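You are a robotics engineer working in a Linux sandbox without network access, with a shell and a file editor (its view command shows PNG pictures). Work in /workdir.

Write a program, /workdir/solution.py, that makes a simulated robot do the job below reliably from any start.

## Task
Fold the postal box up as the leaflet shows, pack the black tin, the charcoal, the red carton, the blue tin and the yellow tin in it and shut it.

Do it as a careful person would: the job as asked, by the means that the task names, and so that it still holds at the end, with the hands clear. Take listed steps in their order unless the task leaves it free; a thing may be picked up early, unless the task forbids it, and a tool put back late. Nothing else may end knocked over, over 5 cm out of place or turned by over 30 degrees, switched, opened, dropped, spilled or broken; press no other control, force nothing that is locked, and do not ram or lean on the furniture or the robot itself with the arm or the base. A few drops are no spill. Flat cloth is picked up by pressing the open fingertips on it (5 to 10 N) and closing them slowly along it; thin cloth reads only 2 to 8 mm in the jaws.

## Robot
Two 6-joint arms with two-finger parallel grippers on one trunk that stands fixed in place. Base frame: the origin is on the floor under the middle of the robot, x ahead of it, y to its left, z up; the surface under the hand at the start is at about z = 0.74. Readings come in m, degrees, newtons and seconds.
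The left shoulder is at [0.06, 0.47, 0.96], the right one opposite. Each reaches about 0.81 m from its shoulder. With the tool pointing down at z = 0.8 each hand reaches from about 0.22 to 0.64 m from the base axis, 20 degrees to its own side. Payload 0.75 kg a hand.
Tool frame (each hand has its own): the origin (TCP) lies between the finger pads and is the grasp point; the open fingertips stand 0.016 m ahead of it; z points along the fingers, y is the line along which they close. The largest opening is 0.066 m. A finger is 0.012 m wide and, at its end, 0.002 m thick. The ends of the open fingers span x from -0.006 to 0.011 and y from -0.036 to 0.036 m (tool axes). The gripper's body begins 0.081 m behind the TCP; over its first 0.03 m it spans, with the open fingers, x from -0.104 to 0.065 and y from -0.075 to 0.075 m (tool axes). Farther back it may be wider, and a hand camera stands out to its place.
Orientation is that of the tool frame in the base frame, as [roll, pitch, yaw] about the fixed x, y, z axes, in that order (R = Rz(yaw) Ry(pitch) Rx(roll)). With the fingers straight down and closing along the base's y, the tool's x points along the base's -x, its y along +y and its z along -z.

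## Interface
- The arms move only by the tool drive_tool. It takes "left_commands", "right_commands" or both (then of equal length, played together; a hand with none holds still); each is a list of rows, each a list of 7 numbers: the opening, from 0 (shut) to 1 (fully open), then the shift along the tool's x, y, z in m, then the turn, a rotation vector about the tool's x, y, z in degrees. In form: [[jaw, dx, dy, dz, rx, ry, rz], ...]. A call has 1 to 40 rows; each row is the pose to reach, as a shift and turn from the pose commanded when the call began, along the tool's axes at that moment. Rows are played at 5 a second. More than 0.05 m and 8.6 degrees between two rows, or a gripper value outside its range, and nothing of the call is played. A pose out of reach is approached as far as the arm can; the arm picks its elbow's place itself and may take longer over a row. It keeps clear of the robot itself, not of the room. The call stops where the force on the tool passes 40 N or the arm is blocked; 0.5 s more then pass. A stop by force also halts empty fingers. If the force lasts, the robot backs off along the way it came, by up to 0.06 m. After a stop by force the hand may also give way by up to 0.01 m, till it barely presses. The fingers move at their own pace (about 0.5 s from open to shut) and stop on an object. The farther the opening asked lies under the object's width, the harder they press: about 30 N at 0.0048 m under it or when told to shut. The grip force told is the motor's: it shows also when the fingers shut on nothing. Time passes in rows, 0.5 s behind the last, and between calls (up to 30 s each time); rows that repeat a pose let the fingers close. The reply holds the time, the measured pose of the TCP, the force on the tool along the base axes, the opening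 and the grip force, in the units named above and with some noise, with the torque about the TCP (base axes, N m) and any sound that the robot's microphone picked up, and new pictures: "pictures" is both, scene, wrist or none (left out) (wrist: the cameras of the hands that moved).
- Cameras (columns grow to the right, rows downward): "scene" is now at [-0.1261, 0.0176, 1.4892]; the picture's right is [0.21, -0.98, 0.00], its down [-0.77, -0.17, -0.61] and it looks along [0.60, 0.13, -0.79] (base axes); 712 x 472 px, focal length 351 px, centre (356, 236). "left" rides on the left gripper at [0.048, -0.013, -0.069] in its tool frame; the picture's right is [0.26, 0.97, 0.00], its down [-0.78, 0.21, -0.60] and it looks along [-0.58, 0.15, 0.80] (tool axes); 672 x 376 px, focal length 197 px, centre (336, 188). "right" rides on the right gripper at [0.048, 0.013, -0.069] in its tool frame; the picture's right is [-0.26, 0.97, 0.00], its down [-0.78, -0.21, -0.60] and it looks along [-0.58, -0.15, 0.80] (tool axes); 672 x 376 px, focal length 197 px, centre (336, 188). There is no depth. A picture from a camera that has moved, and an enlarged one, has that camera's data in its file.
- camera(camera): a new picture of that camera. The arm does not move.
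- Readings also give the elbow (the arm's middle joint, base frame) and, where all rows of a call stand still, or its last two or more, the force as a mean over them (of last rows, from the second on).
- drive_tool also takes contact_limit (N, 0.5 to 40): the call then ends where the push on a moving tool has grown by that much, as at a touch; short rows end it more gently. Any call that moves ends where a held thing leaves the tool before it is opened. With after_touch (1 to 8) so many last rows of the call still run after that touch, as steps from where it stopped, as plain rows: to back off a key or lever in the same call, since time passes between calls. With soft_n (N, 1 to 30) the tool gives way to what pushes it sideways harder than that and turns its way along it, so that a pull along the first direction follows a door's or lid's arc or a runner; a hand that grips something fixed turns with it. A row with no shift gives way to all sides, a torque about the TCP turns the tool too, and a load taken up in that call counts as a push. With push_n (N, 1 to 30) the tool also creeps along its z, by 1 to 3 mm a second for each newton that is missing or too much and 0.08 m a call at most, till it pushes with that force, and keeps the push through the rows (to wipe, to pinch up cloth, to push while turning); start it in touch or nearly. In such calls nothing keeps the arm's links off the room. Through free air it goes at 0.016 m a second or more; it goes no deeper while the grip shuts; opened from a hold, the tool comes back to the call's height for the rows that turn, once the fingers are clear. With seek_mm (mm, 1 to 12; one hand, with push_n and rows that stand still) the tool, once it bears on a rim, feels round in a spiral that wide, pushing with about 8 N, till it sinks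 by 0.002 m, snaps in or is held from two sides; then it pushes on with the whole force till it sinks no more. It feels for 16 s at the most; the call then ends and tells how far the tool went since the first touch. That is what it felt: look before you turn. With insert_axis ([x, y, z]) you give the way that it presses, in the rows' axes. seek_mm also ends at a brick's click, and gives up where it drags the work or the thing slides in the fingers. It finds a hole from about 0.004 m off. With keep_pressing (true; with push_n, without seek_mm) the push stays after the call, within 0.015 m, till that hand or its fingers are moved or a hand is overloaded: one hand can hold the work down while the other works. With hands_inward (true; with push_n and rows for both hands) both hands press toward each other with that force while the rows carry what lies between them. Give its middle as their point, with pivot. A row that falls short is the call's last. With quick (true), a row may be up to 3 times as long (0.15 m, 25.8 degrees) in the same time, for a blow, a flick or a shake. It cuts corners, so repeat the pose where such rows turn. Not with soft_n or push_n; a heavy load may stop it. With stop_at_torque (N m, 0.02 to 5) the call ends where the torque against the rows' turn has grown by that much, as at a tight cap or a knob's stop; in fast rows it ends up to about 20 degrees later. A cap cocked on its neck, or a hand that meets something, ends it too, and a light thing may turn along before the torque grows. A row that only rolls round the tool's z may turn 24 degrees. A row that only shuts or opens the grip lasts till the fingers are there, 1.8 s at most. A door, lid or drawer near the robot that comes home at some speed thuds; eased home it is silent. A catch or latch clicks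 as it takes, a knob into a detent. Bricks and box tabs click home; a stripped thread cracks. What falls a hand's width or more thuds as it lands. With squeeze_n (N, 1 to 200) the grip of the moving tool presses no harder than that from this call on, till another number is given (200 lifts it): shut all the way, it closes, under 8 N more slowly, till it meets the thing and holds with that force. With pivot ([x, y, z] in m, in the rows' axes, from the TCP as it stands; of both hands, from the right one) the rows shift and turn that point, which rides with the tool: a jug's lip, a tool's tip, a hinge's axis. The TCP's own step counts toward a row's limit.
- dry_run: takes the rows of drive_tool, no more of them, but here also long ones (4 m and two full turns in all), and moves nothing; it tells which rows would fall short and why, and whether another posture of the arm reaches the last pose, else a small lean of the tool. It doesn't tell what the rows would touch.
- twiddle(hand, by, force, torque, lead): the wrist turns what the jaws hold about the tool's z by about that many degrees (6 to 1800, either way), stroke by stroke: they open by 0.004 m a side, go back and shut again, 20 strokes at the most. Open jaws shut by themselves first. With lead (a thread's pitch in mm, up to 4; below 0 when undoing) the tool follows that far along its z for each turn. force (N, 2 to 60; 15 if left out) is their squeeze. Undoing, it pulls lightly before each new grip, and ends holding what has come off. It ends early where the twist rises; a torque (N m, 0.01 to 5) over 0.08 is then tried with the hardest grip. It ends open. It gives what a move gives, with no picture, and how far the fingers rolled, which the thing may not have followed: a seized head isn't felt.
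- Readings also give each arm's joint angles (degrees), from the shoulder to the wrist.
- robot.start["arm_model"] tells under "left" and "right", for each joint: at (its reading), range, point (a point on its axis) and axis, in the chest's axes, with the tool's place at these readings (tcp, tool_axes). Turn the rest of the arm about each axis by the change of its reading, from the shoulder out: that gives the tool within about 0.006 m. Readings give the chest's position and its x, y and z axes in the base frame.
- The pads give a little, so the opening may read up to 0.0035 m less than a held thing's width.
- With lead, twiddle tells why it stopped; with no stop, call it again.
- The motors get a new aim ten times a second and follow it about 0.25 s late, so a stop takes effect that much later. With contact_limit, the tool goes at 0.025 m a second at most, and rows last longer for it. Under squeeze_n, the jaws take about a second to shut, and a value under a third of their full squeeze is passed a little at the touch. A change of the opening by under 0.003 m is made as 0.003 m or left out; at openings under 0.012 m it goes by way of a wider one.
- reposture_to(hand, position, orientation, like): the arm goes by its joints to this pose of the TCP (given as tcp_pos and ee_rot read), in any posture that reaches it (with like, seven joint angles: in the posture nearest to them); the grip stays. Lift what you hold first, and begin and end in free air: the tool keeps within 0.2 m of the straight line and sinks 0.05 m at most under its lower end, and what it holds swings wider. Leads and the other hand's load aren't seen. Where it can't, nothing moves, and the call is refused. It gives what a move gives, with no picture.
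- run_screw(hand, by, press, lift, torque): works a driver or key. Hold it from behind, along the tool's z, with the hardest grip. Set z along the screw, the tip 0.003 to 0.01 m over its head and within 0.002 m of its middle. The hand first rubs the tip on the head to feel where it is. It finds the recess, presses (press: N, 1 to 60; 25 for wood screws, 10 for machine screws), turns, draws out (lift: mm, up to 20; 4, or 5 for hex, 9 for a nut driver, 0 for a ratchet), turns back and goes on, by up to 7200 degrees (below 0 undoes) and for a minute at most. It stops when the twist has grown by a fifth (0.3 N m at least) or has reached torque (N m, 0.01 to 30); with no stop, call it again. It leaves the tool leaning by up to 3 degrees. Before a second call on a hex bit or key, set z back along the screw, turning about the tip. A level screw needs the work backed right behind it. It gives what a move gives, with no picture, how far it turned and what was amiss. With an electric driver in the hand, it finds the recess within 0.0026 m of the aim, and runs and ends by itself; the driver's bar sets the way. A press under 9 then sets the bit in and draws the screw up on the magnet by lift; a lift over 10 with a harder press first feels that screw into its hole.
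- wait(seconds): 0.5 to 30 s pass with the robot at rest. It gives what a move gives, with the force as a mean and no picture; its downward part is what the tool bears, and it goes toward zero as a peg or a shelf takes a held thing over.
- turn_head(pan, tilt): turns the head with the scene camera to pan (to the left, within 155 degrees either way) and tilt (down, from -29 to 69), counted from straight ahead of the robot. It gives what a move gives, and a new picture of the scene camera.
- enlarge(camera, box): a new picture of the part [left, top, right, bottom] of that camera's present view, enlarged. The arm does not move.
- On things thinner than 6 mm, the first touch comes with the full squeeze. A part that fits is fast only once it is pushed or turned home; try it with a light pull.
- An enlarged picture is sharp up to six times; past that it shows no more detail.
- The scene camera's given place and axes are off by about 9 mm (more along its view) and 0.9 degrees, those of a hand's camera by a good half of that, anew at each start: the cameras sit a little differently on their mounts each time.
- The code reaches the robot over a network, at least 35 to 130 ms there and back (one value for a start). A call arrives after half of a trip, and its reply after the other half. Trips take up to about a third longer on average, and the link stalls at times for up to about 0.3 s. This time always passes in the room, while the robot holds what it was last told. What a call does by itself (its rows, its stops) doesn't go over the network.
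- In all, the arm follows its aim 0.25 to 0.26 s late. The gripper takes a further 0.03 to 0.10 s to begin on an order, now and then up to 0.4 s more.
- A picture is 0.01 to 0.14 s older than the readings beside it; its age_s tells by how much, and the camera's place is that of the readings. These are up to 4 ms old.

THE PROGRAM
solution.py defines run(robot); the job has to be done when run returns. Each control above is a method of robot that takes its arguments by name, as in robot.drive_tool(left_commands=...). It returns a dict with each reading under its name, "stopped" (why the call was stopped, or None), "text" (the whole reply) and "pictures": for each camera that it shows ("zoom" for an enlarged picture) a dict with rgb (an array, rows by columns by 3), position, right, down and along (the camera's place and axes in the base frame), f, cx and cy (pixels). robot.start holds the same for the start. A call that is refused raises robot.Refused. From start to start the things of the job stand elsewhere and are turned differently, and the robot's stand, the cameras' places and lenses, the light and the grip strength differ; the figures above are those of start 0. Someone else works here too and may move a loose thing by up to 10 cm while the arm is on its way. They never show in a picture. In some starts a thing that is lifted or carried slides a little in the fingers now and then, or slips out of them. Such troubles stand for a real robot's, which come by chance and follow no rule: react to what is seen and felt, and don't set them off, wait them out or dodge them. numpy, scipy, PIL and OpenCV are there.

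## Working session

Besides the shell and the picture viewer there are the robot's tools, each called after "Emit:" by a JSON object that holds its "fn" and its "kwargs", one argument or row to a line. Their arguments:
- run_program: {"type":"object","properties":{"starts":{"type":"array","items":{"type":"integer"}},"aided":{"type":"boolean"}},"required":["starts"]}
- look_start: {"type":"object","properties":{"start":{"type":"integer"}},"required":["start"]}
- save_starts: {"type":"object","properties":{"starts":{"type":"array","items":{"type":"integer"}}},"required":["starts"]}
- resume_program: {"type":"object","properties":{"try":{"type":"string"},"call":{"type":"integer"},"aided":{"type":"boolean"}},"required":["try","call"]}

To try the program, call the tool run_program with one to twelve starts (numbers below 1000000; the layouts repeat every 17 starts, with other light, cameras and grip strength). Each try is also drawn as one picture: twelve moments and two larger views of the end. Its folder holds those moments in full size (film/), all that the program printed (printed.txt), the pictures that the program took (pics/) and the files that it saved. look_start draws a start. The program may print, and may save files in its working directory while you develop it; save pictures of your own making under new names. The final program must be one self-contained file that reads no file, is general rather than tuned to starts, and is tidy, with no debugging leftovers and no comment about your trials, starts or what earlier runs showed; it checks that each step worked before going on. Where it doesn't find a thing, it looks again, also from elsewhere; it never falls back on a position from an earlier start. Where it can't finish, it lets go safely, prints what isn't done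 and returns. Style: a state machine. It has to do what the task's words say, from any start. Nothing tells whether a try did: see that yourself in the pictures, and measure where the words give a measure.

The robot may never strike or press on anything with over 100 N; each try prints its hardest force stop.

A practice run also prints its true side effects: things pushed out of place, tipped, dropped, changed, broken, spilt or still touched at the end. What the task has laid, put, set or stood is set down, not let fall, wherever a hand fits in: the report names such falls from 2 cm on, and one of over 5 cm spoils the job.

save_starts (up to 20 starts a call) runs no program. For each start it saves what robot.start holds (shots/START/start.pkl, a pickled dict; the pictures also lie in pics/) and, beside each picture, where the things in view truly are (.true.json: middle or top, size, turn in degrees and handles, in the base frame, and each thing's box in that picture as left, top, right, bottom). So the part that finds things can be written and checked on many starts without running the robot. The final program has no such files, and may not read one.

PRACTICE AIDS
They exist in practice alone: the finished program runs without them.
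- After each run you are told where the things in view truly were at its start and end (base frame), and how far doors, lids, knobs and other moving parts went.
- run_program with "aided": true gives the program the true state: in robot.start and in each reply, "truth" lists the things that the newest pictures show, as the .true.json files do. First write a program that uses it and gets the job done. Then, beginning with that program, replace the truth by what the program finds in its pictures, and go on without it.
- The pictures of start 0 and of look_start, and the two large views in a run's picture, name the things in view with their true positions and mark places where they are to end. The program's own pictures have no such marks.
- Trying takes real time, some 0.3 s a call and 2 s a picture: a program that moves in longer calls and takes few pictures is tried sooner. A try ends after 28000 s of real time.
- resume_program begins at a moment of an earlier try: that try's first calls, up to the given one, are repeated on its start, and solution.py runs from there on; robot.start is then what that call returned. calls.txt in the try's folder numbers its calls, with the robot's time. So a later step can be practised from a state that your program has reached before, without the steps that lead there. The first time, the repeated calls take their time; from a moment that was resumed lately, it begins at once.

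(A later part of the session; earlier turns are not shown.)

```bash
cd /workdir && ls && ls src dev && wc -l src/*.py && cat dev/mk.py && cat dev/dbg.py
```

```text
__pycache__
dev
pics
runs
shots
solution.py
src
start0
dev:
ba.py
c1.py
c2.py
c3.py
camerr.py
dbg.py
e1.py
e10.py
e11.py
e12.py
e13.py
e14.py
e15.py
e16.py
e2.py
e3.py
e4.py
e5.py
e6.py
e7.py
e8.py
e9.py
f1.py
fake.py
g1.py
g2.py
g3.py
g4.py
g5.py
g6.py
g7.py
kin.py
lib0.py
m1.py
m2.py
m3.py
m4.py
m5.py
m6.py
m7.py
m8.py
mk.py
mk.sh
mont.py
off.py
old_front.txt
ov.py
rect.py
rig1.py
s1.py
s2.py
s3.py
see.py

src:
a_geom.py
b_arm.py
c_model.py
d_see.py
e_sight.py
f_sides.py
g_ears.py
h_front.py
i_lid.py
j_pack.py
k_shut.py
l_move.py
z_run.py
   124 src/a_geom.py
   387 src/b_arm.py
   227 src/c_model.py
   305 src/d_see.py
   149 src/e_sight.py
   187 src/f_sides.py
    79 src/g_ears.py
   158 src/h_front.py
   149 src/i_lid.py
   120 src/j_pack.py
    91 src/k_shut.py
    94 src/l_move.py
   227 src/z_run.py
  2297 total
#!/usr/bin/env python3
"""mk.py main.py [try checkpoint-substring]: dev build into solution.py"""
import sys,glob,base64,zlib,py_compile
src=''.join(open(f).read() for f in sorted(glob.glob('/workdir/src/*.py')) if not f.endswith('z_run.py'))
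blob=''
if len(sys.argv)>2:
    f=sorted(glob.glob(f'/workdir/runs/{sys.argv[2]}*/ck_*{sys.argv[3]}*.pkl'))[int(sys.argv[4]) if len(sys.argv)>4 else -1]
    blob=base64.b64encode(zlib.compress(open(f,'rb').read())).decode(); print('resume',f.split('/')[-2],'call',int(f.split('ck_')[1][:4]),f.split('/')[-1])
open('/workdir/solution.py','w').write(src+'\n'+open('/workdir/dev/dbg.py').read()+f'RESUME={blob!r}\n'+open('/workdir/'+sys.argv[1]).read())
py_compile.compile('/workdir/solution.py',doraise=True)
import pickle,base64,zlib
np.set_printoptions(precision=4, suppress=True, linewidth=200)
ANG={}
def short(n):
    return n if isinstance(n,str) else n[0]+('N' if n[1]>0 else 'F')+('' if len(n)<3 else 'b' if n[2]>0 else 'f')
TN={'front wall':'front','wall top':'top','inner wall':'inner','back wall':'back','lid':'lid','lid flap':'flap'}
for _s,_w in ((1,'right'),(-1,'left')):
    TN.update({f'{_w} side':('side',_s),f'{_w} front ear':('ear',_s,-1),f'{_w} back ear':('ear',_s,1),f'{_w} lid wing':('wing',_s)})
def _note(self,name,reply):
    self.calls=getattr(self,'calls',0)+1
    for l in reply['text'].split('\n'):
        if l and not l.startswith(('clock','left_','right_','chest','head pan','left joints allow','right joints allow','stops so far','taken')) and 'of its own' not in l: print('   TEXT',l[:200])
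    if 'truth' in reply and reply.get('pictures'):
        T=reply['truth']; T=T['things'] if isinstance(T,dict) else T; self.T={t['name']:t for t in T}
Rig.note=_note
def told(rig,tag,est=None):
    out=[]; T=getattr(rig,'T',{})
    if 'postal box' in T:
        t=T['postal box']; out.append(f"true {t['centre'][:2]} {t['yaw']:.0f}"+(f" TILT {t['tilt']} z {t['centre'][2]}" if t['tilt'] else ''))
    if est is not None: out.append(f"est {est.centre[:2].round(3)} {wrap(est['yaw']):.1f}")
    now={TN[n[11:]]:t['now'] for n,t in T.items() if n[11:] in TN and 'now' in t}
    for n in PANELS:
        changed=n in now and abs(now[n]-ANG.get(n,0))>0.9; e=est[n] if est is not None else None
        if changed: ANG[n]=now[n]
        if changed or (e is not None and abs(e-ANG.get(('e',n),0))>1.5): out.append(f"{short(n)}={now.get(n,'')}"+(f"/{e:.0f}" if e is not None else '')); ANG['e',n]=e if e is not None else ANG.get(('e',n),0)
    print(f"[{rig.calls}] {tag} t={rig.readings['clock']}",', '.join(out))
_survey=Sight.survey
def survey(self,box,loose=None):
    b=_survey(self,box,loose); told(self.rig,'survey',b); return b
Sight.survey=survey
def peek(job,tag): job.sight.view_of(job.rig.box); told(job.rig,tag)
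def show(arm,tag=''):
    h=arm.here; print('  ',tag,arm.hand[0],'err',np.round((h.p-arm.way.p)*1000,1),np.round(to_rotvec(h.R@arm.way.R.T),1),'F',arm.reading('contact_force'),'w',arm.opening,arm.reading('gripper_force'))
def _plain(o,skip): return {k:(('BOX',v.values) if isinstance(v,Box) else ('WAY',tuple(v)) if isinstance(v,Way) else v) for k,v in o.__dict__.items() if k not in skip}
def _fill(o,d):
    for k,v in d.items(): setattr(o,k,Box(v[1]) if type(v) is tuple and len(v)==2 and isinstance(v[0],str) and v[0]=='BOX' else Way(*v[1]) if type(v) is tuple and len(v)==2 and isinstance(v[0],str) and v[0]=='WAY' else v)
def checkpoint(job,tag):
    rig=job.rig; w=job.sight.whole
    d=dict(job=_plain(job,('rig','sight')),rig=_plain(rig,('robot','left','right','readings','T')),left=_plain(rig.left,('rig',)),right=_plain(rig.right,('rig',)),
           readings={k:v for k,v in rig.readings.items() if k not in('pictures','truth','text')},pose=job.sight.pose,grey=job.sight.grey,whole=None if w is None else (w.eye,w.R,w.f,w.middle,w.rgb.shape),ANG=ANG)
    pickle.dump(d,open(f'ck_{rig.calls:04d}_{tag}.pkl','wb'))
def restore(job,blob):
    d=pickle.loads(zlib.decompress(base64.b64decode(blob))); rig=job.rig
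    _fill(job,d['job']); _fill(rig,d['rig']); _fill(rig.left,d['left']); _fill(rig.right,d['right']); rig.readings=d['readings']; job.sight.pose=d['pose']; job.sight.grey=d.get('grey',np.array([145.,130,118])); ANG.update(d['ANG'])
    w=job.sight.whole=View.__new__(View); w.eye,w.R,w.f,w.middle,shape=d['whole']; w.rgb=np.zeros(shape,np.float32)
class _Start:
    def __init__(s,robot,blob): s.r=robot; s.start=pickle.loads(zlib.decompress(base64.b64decode(blob)))['readings']
    def __getattr__(s,k): return getattr(s.r,k)
def begin(robot):
    if not RESUME: return Job(robot)
    job=Job(_Start(robot,RESUME)); restore(job,RESUME); return job
def truth(rig,tag='',*names):
    """dev: true angles of the panels near the hands"""
    rig.call('enlarge',camera='scene',box=[150,100,600,400]); T=rig.T
    got={TN[k[11:]]:t['now'] for k,t in T.items() if k[11:] in TN and 'now' in t}; t=T.get('postal box')
    print(f'   [{rig.calls}] TRUE',tag,f"{t['centre']} {t['yaw']:.0f} tilt {t['tilt']}" if t else '',' '.join(f"{short(n)}={a}" for n,a in got.items() if abs(a)>1.5 or n in names))
    return got
_show=show
def show(arm,tag='',T=True):
    _show(arm,tag)
    if T: truth(arm.rig)

def guarded(fn):
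    def run(robot):
        import traceback
        try: fn(robot)
        except Exception as e:
            print('FAILED',repr(e)[:300],[f'{f.name}:{f.lineno}' for f in traceback.extract_tb(e.__traceback__)[-5:]])
    return run
```

```bash
cd /workdir && cat src/a_*.py src/b_*.py
```

```text
import copy
import itertools
import math
import re
from collections import Counter, namedtuple
from contextlib import suppress
from functools import partial

import cv2
import numpy as np
from scipy.spatial.distance import cdist
from scipy.spatial.transform import Rotation

# ---------------------------------------------------------------- geometry

X, Y, Z = np.eye(3)


def sin(a):
    return np.sin(np.radians(a))


def cos(a):
    return np.cos(np.radians(a))


def unit(v):
    v = np.asarray(v, float)
    return v / np.linalg.norm(v)


def turn(axis, angle):
    """Rotation matrix about a unit axis; all angles are in degrees."""
    x, y, z = axis
    k = np.array([[0, -z, y], [z, 0, -x], [-y, x, 0]], float)
    a = math.radians(angle)
    return np.eye(3) + math.sin(a) * k + (1 - math.cos(a)) * k @ k


def from_rotvec(v):
    return Rotation.from_rotvec(np.asarray(v, float), degrees=True).as_matrix()


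def to_rotvec(R):
    return Rotation.from_matrix(R).as_rotvec(degrees=True)


def wrap(a):
    return (a + 180) % 360 - 180


def steps(a, b, size):
    """Values from a (left out) to b that lie at most size apart."""
    return np.linspace(a, b, max(1, math.ceil(abs(b - a) / size)) + 1)[1:]


# -------------------------------------------------------------- kinematics

SHOULDER = {'left': np.array([0.06, 0.47, 0.96]), 'right': np.array([0.06, -0.47, 0.96])}
MIRROR = {'left': -1, 'right': 1}
UPPER_ARM, FOREARM, HAND = np.array([0.0595, 0, 0.3]), 0.3, 0.1998
JOINT_RANGE = np.array([[-172, 172], [-100, 68.5], [35, 174], [-172, 172], [-102, 123], [-170, 170]], float)
JOINT_STIFFNESS = np.array([150, 260, 220, 30, 128, 15.0])
OPEN = 0.066
TIP = np.array([0.0025, 0, 0.0155])
HAND_CORNERS = np.array([(x, y, z) for x, w in ((-0.104, 0.025), (0.0, 0.075), (0.065, 0.015))
                         for y in (-w, w) for z in (-0.081, -0.111)])
HAND_POINTS = np.vstack([HAND_CORNERS, [(0.055, y, -0.06) for y in (-0.02, 0.02)],
                         [(x, y, z) for x in (-0.04, 0.04) for y in (-0.04, 0.04) for z in (-0.16, -0.22)],
                         [(x * f, side * (0.035 + 0.035 * f), 0.016 - 0.09 * f)
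                          for f in (0, 0.33, 0.67, 1) for x in (-0.03, 0.03) for side in (-1, 0, 1)]])
PARKING = {'left': (0.28, 0.45, 0.95), 'right': (0.28, -0.58, 0.95)}
PLATE_EDGE, PLATE_TOP, TABLE = 0.186, 0.853, 0.74
APART = 0.04
NOBODY = np.full((1, 3), 9.0)


def forward(hand, q):
    m = MIRROR[hand]
    R = turn(Z, m * q[0]) @ turn(Y, q[1])
    elbow = SHOULDER[hand] + R @ UPPER_ARM
    R = R @ turn(Y, q[2])
    wrist = elbow + R[:, 2] * FOREARM
    R = R @ turn(Z, m * q[3]) @ turn(Y, q[4]) @ turn(Z, m * q[5])
    return wrist + R[:, 2] * HAND, R


def inverse(hand, p, R, near=None):
    m = MIRROR[hand]
    w = p - R[:, 2] * HAND - SHOULDER[hand]
    upper = np.linalg.norm(UPPER_ARM)
    bend = math.degrees(math.atan2(UPPER_ARM[0], UPPER_ARM[2]))
    el = math.acos(np.clip((w @ w - upper ** 2 - FOREARM ** 2) / (2 * upper * FOREARM), -1, 1))
    lean = math.atan2(math.hypot(w[0], w[1]), w[2]) - math.atan2(FOREARM * math.sin(el), upper + FOREARM * math.cos(el))
    q1, q2, q3 = math.degrees(math.atan2(w[1], w[0])), math.degrees(lean) - bend, math.degrees(el) + bend
    M = (turn(Z, q1) @ turn(Y, q2 + q3)).T @ R
    q4, q5, q6 = np.degrees([math.atan2(M[1, 2], M[0, 2]), math.acos(np.clip(M[2, 2], -1, 1)),
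                             math.atan2(M[2, 1], -M[2, 0])])
    q = np.array([m * q1, q2, q3, m * q4, q5, m * q6])
    if near is None:
        return q
    flipped = np.array([*q[:3], wrap(q[3] + 180), -q5, wrap(q[5] + 180)])
    return min(q, flipped, key=lambda c: np.abs(c - near).sum())


def jacobian(hand, q):
    p, R = forward(hand, q)
    J = np.zeros((6, 6))
    for k in range(6):
        p1, R1 = forward(hand, q + 0.01 * np.eye(6)[k])
        J[:3, k] = (p1 - p) / math.radians(0.01)
        D = R1 @ R.T
        J[3:, k] = np.array([D[2, 1], D[0, 2], D[1, 0]]) / math.radians(0.01)
    return J


def joint_lag(hand, q):
    """Sag of the joints and half the width of their friction band, in degrees."""
    p, R = forward(hand, q)
    r = np.hypot(*(p - 0.7 * HAND * R[:, 2] - SHOULDER[hand])[:2])
    return (np.array([-0.02, 0.03 + 2.85 * r, 0.3, 0, 0, 0]),
            np.array([0.13, 0.78 + 0.95 * r, 0.35, 0.25, 0.33, 0.2]))


# -------------------------------------------------------------------- arms

class Setback(Exception):
    """A step went wrong; the hands have to get clear and the step be tried again."""


# A waypoint: tool position and axes, opening to ask for, the wrench the tool is to exert,
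# and whether it is meant to go in among the things on the table.
Way = namedtuple('Way', 'p R opening wrench picking', defaults=[False])
NO_WRENCH = np.zeros(6)
FLIPS = np.eye(3), turn(Z, 180)


def tool_axes(across, lean=0.0, pitch=0.0):
    """Fingers down and closing along `across`; the tips lean that way and pitch to its left."""
    y = unit(across)
    R = np.column_stack([np.cross(y, -Z), y, -Z])
    return turn(np.cross(y, Z), lean) @ turn(y, pitch) @ R


def tip_way(point, R, opening, finger=0, force=None, ask=None):
    """Waypoint with the tip of one finger (-1 or 1 along the tool's y; 0: between them) at a point."""
    offset = R @ (TIP + Y * finger * opening / 2)
    wrench = NO_WRENCH if force is None else np.r_[force, np.cross(offset, force)]
    return Way(np.asarray(point, float) - offset, R, opening if ask is None else ask, wrench)


def outward(hand, p):
    return unit((p - SHOULDER[hand]) * (1, 1, 0))


def camera_axes(picture):
    return np.column_stack([picture['right'], picture['down'], picture['along']])


def shifted(way, d):
    return way._replace(p=way.p + d)


class Arm:
    """One arm. Its soft joints trail their aim, so each aim is led by the expected lag.

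    Waypoints are true poses; `errors` holds how the arm and its camera differ from their readings.
    They are given for a tool whose y axis may point either way along the closing line;
    `flip` tells which of the two the wrist really takes.
    """

    # Joint offsets (6), shift (3) and tilt (2) of the shoulder, stretch of the links, turn (3) and shift (3) of the camera.
    ERROR_SPREAD = np.array([0.6, 1, 1, 2, 3, 2, *[0.008] * 3, 0.4, 0.4, 0.012, *[0.4] * 3, *[0.006] * 3])

    def __init__(self, rig, hand):
        self.rig, self.hand = rig, hand
        self.errors = np.zeros(len(self.ERROR_SPREAD))
        self.flip = np.eye(3)
        self.aim = self.read()
        self.load = np.zeros(6)
        self.way = Way(*self.aim, self.opening, NO_WRENCH)

    def reading(self, name):
        return self.rig.readings[self.hand + '_' + name]

    def read(self):
        return (np.array(self.reading('tcp_pos')),
                Rotation.from_euler('xyz', self.reading('ee_rot'), degrees=True).as_matrix())

    @property
    def other(self):
        return self.rig.left if self is self.rig.right else self.rig.right

    @property
    def opening(self):
        return self.reading('width')

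    @property
    def joints(self):
        return inverse(self.hand, *self.read(), np.delete(self.reading('joint angles'), 2))

    def pose_at(self, q, errors=None):
        """Where the tool truly is when the joints read q."""
        e = self.errors if errors is None else errors
        p, R = forward(self.hand, q + e[:6])
        shoulder, tilt = SHOULDER[self.hand], turn(X, e[9]) @ turn(Y, e[10])
        wrist = shoulder + e[6:9] + tilt @ (p - R[:, 2] * HAND - shoulder) * (1 + e[11])
        return wrist + tilt @ R[:, 2] * HAND, tilt @ R

    def joints_for(self, way, near=None, flip=None):
        """What the joints read when the tool is truly at the waypoint."""
        e, R = self.errors, way.R @ (self.flip if flip is None else flip)
        shoulder, tilt = SHOULDER[self.hand], turn(X, e[9]) @ turn(Y, e[10])
        wrist = way.p + way.R @ TIP - R @ (TIP + Z * HAND)
        wrist, R = shoulder + tilt.T @ (wrist - shoulder - e[6:9]) / (1 + e[11]), tilt.T @ R
        return inverse(self.hand, wrist + R[:, 2] * HAND, R, near) - e[:6]

    @property
    def here(self):
        """The measured pose as a waypoint."""
        p, R = self.pose_at(self.joints)
        return Way(p + R @ TIP - R @ self.flip @ TIP, R @ self.flip, self.way.opening, NO_WRENCH)

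    def tip(self, finger=0):
        p, R = self.here[:2]
        return p + R @ (TIP + Y * finger * self.opening / 2)

    def camera_pose(self, q, picture, errors=None):
        """The true place and axes of the hand's camera for a picture that was taken at q."""
        e = self.errors if errors is None else errors
        (p0, R0), (p, R) = forward(self.hand, q), self.pose_at(q, e)
        return (p + R @ (R0.T @ (picture['position'] - p0) + e[15:18]),
                R @ turn(X, e[12]) @ turn(Y, e[13]) @ turn(Z, e[14]) @ R0.T @ camera_axes(picture))

    def load_of(self, q, way):
        """How far the joints have to be aimed beyond q for the tool to exert the waypoint's wrench."""
        if not way.wrench.any():
            return np.zeros(6)
        return np.degrees(jacobian(self.hand, q).T @ way.wrench / JOINT_STIFFNESS)

    def strain(self, ways, flip, beside=None):
        """How near the waypoints come to the arm's limits, the robot's plate, the table and the other arm.

        Over 0 is too near. `beside` holds the other arm's body if that will not stay where it is now.
        """
        worst, q = -1e3, None
        beside = self.other.body(self.other.joints) if beside is None else beside
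        for way in ways:
            last, q = q, self.joints_for(way, q, flip)
            jump = 0 if last is None else np.abs(q - last)[[3, 5]].max()
            worst = max(worst, (JOINT_RANGE[:, 0] - q).max(), (q - JOINT_RANGE[:, 1]).max(), jump - 200)
            if worst > 0:
                break
            aim = q + self.load_of(q, way)
            p, R = forward(self.hand, q)
            x, _, z = (p + HAND_POINTS @ R.T).T
            crowding = max(np.minimum(PLATE_EDGE - x, PLATE_TOP - z).max(), -self.rig.leeway(way, flip),
                           APART - cdist(self.body(q), beside).min())
            worst = max(worst, (JOINT_RANGE[:, 0] - aim).max(), (aim - JOINT_RANGE[:, 1]).max(), crowding * 1000)
            if worst > 0:
                break
        return worst

    def best_flip(self, ways, camera=None, beside=None):
        """The way round of the wrist for these waypoints; camera is the side for the hand's camera."""
        def cost(flip):
            side = 0 if camera is None else -25 * np.sign((ways[0].R @ flip)[:, 0] @ camera)
            roll = max(abs(self.joints_for(w, None, flip)[5]) for w in ways)
            return 1000 * (self.strain(ways, flip, beside) > 0) + 4 * side + roll
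        return min(FLIPS, key=cost)

    def can(self, ways, beside=None):
        return any(self.strain(ways, flip, beside) <= 0 for flip in FLIPS)

    def first_that_fits(self, ways_for, options, beside=None):
        """The first of the options whose waypoints lie within the arm's reach."""
        for option in options:
            if self.can(ways_for(option), beside):
                return option
        raise Setback(f'out of the {self.hand} arm\'s reach')

    def body_along(self, ways, flip):
        return np.vstack([self.body(self.joints_for(way, None, flip)) for way in ways])

    def body(self, q):
        """Points on the hand and the forearm."""
        p, R = self.pose_at(q)
        m = MIRROR[self.hand]
        elbow = SHOULDER[self.hand] + turn(Z, m * q[0]) @ turn(Y, q[1]) @ UPPER_ARM
        return np.vstack([p + HAND_POINTS @ R.T, np.linspace(p - HAND * R[:, 2], elbow, 8)])

    def clearance(self, q0, q1):
        """The least room that the hand has on the joints' straight way between two postures."""
        swept = np.vstack([self.body(q) for q in np.linspace(q0, q1, 14)])
        return min(self.rig.room(swept).min(), cdist(swept, self.other.body(self.other.joints)).min() - APART)

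    def route(self, q0, q1):
        """Postures that lead from one to another, by way of higher ones where that gives more room."""
        def raised(q, h):
            p, R = self.pose_at(q)
            return self.joints_for(Way(p + h * (Z - 0.3 * outward(self.hand, p)), R, 0, NO_WRENCH), q, np.eye(3))

        def room(route):
            within = all(((JOINT_RANGE[:, 0] < q) & (q < JOINT_RANGE[:, 1])).all() for q in route[:-1])
            return min(0.02, *(self.clearance(a, b) for a, b in zip([q0] + route, route))) if within else -1

        routes = [[q1]] + [r for h in (0.06, 0.12, 0.18) for r in
                           ([raised(q0, h), q1], [raised(q1, h), q1], [raised(q0, h), raised(q1, h), q1])]
        enough = min(0.02, self.clearance(q0, q0), self.clearance(q1, q1)) - 0.002
        return next((r for r in routes if room(r) >= enough), None) or max(routes, key=room)

    def reposture(self, q, halvings=3):
        p, R = forward(self.hand, q)
        try:
            self.rig.call('reposture_to', hand=self.hand, position=p.tolist(), like=np.insert(q, 2, 0).tolist(),
                          orientation=Rotation.from_matrix(R).as_euler('xyz', degrees=True).tolist())
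            self.aim = p, R
        except Setback:
            if not halvings:
                raise
            self.reposture((self.joints + q) / 2, halvings - 1)
            self.reposture(q, halvings - 1)

    def jump(self, way, then=(), camera=None, flip=None):
        """Go by the joints to a waypoint in free air, in a posture that suits the waypoints after it."""
        flip = self.best_flip([way, *then], camera) if flip is None else flip
        if self.strain([way, *then], flip) > 0:
            raise Setback(f'out of the {self.hand} arm\'s reach')
        for q in self.route(self.joints, self.joints_for(way, None, flip)):
            self.reposture(q)
        self.flip, self.load = flip, np.zeros(6)
        self.rig.trail = [paths for paths in self.rig.trail if self not in paths]
        self.way = way._replace(opening=self.way.opening, wrench=NO_WRENCH)

    def park(self):
        """Go to where the arm hides nothing from the head's camera."""
        way = tip_way(PARKING[self.hand], tool_axes(Y), OPEN)
        if np.linalg.norm(self.way.p - way.p) > 0.01:
            self.jump(way)

    def settle(self):
        """After a stop, take the pose that the arm has got to as its aim."""
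        self.way, self.load = self.here, np.zeros(6)
        q = self.joints
        with suppress(Setback):
            self.reposture(q - joint_lag(self.hand, q)[0], 0)

    def let_go(self):
        for move in (lambda: self.grip(min(OPEN, self.opening + 0.02), squeeze_n=200),
                     lambda: self.shift(0.04 * Z - 0.04 * self.way.R[:, 2])):
            with suppress(Setback):
                self.settle()
                move()

    def path(self, ways, step=0.03, twist=6.5):
        """The waypoints with more put between them, one for each row."""
        out, a = [], self.way
        for b in ways:
            v = to_rotvec(a.R.T @ b.R)
            n = max(1, math.ceil(max(np.linalg.norm(b.p - a.p) / step, np.linalg.norm(v) / twist)))
            for k in range(1, n + 1):
                t = k / n
                out.append(Way(a.p + t * (b.p - a.p), a.R @ from_rotvec(t * v),
                               a.opening + t * (b.opening - a.opening), a.wrench + t * (b.wrench - a.wrench)))
            a = b
        return out

    def lead(self, path):
        """The aims that make the arm follow a path."""
        q = self.joints
        aim = inverse(self.hand, *self.aim, q) - self.load
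        aims = []
        for way in path:
            goal = self.joints_for(way, q)
            sag, play = joint_lag(self.hand, goal)
            moving = np.clip(np.abs(goal - q) / 0.12, 0, 1)
            resting = np.clip(aim, goal - sag - play, goal - sag + play)
            aim = moving * (goal - sag + play * np.sign(goal - q)) + (1 - moving) * resting
            q = np.where(moving >= 1, goal, q)
            self.load = self.load_of(goal, way)
            aims.append((*forward(self.hand, aim + self.load), way.opening))
        self.way = path[-1]
        return aims

    def move(self, *ways, step=0.03, twist=6.5, **options):
        return self.rig.follow({self: self.path(ways, step, twist)}, **options)

    def shift(self, d, **options):
        return self.move(shifted(self.way, d), **options)

    def grip(self, opening, rows=3, **options):
        return self.move(*[self.way._replace(opening=opening)] * rows, **options)

    def land(self, finger=0, depth=0.03):
        """Lower the hand till a fingertip bears on something; returns where that tip is."""
        for _ in range(math.ceil(depth / 0.005)):
            before = self.tip(finger)[2]
            self.shift(-0.005 * Z, step=0.0025)
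            if self.here.p[2] - self.way.p[2] > 0.003 and before - self.tip(finger)[2] < 0.0025:
                self.way = self.here
                return self.tip(finger)
        raise Setback('felt nothing under the finger')

    def press(self, force, finger=0):
        """Bear on the work with the fingertip where it stands."""
        way = tip_way(self.tip(finger), self.here.R, self.opening, finger, force, self.way.opening)
        self.move(way._replace(wrench=way.wrench / 2), way)


class Rig:
    """The robot with its two arms and its latest readings."""

    def __init__(self, robot):
        self.robot, self.readings = robot, robot.start
        self.left, self.right = Arm(self, 'left'), Arm(self, 'right')
        self.box, self.table, self.goods = None, None, {}
        self.trail, self.clicks = [], 0

    def call(self, name, **arguments):
        try:
            reply = getattr(self.robot, name)(**arguments)
        except self.robot.Refused as refusal:
            raise Setback(f'{name} was refused: {refusal}')
        if 'left_tcp_pos' in reply:
            self.readings = reply
        self.clicks += sum(line.count('click') for line in reply['text'].splitlines() if 'heard' in line)
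        self.note(name, reply)  # dev
        return reply

    def room(self, points):
        """How far each point is from the box, the things on the table and what stands behind them."""
        gap = points[:, 2] - TABLE - 0.03
        if self.table is not None:
            gap = np.minimum(gap, self.table.gap(points))
        return gap if self.box is None else np.minimum(gap, self.box.distance(points))

    def level_under(self, good):
        """What a good at this place stands on: another good, the box's floor, the board or the table."""
        for other in self.goods.values():
            if other.name != good.name and self.box.holds(other) and other.distance(good(0, 0, 0.005)[None])[0] < 0.008:
                return other['z'] + other.height
        if self.box.holds(good):
            return TABLE + CARD
        return TABLE if self.table is not None and self.table.apart[Table.cells(good.centre)] > 0 else BOARD

    def leeway(self, way, flip):
        """The least room between a hand and the table with its things. Low fingertips need the table under them."""
        points = way.p + HAND_POINTS @ (way.R @ flip).T
        least = points[:len(HAND_CORNERS), 2].min() - TABLE - 0.004
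        if self.table is None:
            return least
        tips = way.p + np.array([TIP + Y * side * way.opening / 2 for side in (-1, 1)]) @ way.R.T
        return min(least, self.table.gap(points, way.picking).min(),
                   np.maximum(tips[:, 0] - self.table.edge - 0.008, tips[:, 2] - TABLE - 0.0035).min())

    def rows_for(self, paths):
        """The arms' aims for their paths, equal in number and no farther apart than rows may be."""
        n = max(len(path) for path in paths.values())
        aims = {arm: [arm.aim] + arm.lead(path + path[-1:] * (n - len(path))) for arm, path in paths.items()}
        rows = {arm: [] for arm in paths}
        for k in range(n):
            moves = {arm: (a[k + 1][0] - a[k][0], to_rotvec(a[k][1].T @ a[k + 1][1])) for arm, a in aims.items()}
            parts = max(1, *(math.ceil(max(np.linalg.norm(d) / 0.049, np.linalg.norm(v) / 8.4))
                             for d, v in moves.values()))
            for arm, (d, v) in moves.items():
                p, R = aims[arm][k][:2]
                rows[arm] += [(p + d * i / parts, R @ from_rotvec(v * i / parts), aims[arm][k + 1][2])
                              for i in range(1, parts + 1)]
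        return rows

    def follow(self, paths, carrying=False, **options):
        """Play the arms' paths together. Card that comes and goes between the fingers does not end them."""
        self.trail.append({arm: [arm.way, *path] for arm, path in paths.items()})
        rows, reply = self.rows_for(paths), None
        while any(rows.values()):
            commands = {}
            for arm, ahead in rows.items():
                p0, R0 = arm.aim
                commands[arm.hand + '_commands'] = [
                    [float(np.clip(w / OPEN, 0, 1)), *(R0.T @ (p - p0)).tolist(), *to_rotvec(R0.T @ R).tolist()]
                    for p, R, w in ahead[:40]]
            reply = self.call('drive_tool', **commands, **options)
            stop, played = reply['stopped'] or '', 40
            if stop and (carrying or 'left the tool' not in stop) or 'out of reach' in reply['text']:
                raise Setback(stop or 'a hand fell short of its path')
            if stop:
                played = int(re.search(r'row (\d+)', stop)[1])
            for arm, ahead in rows.items():
                arm.aim = ahead[:played][-1][:2]
                if stop:
                    arm.reposture(inverse(arm.hand, *arm.aim, arm.joints), 0)
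            rows = {arm: ahead[played:] for arm, ahead in rows.items()}
        return reply


    def back_out(self):
        """Take the hands back the way they came, which also sets down and lets go of what they hold."""
        trail, arms = self.trail, (self.left, self.right)
        for arm in arms:
            arm.settle()
        for paths in trail[-1:]:
            for arm, path in paths.items():
                del path[1 + min(range(len(path)), key=lambda k: np.linalg.norm(path[k].p - arm.way.p)):]
        try:
            for paths in trail[::-1]:
                self.follow({arm: [way._replace(wrench=NO_WRENCH) for way in path[::-1]] for arm, path in paths.items()},
                            squeeze_n=200)
        except Setback:
            for arm in arms:
                arm.let_go()
        self.trail = []
```

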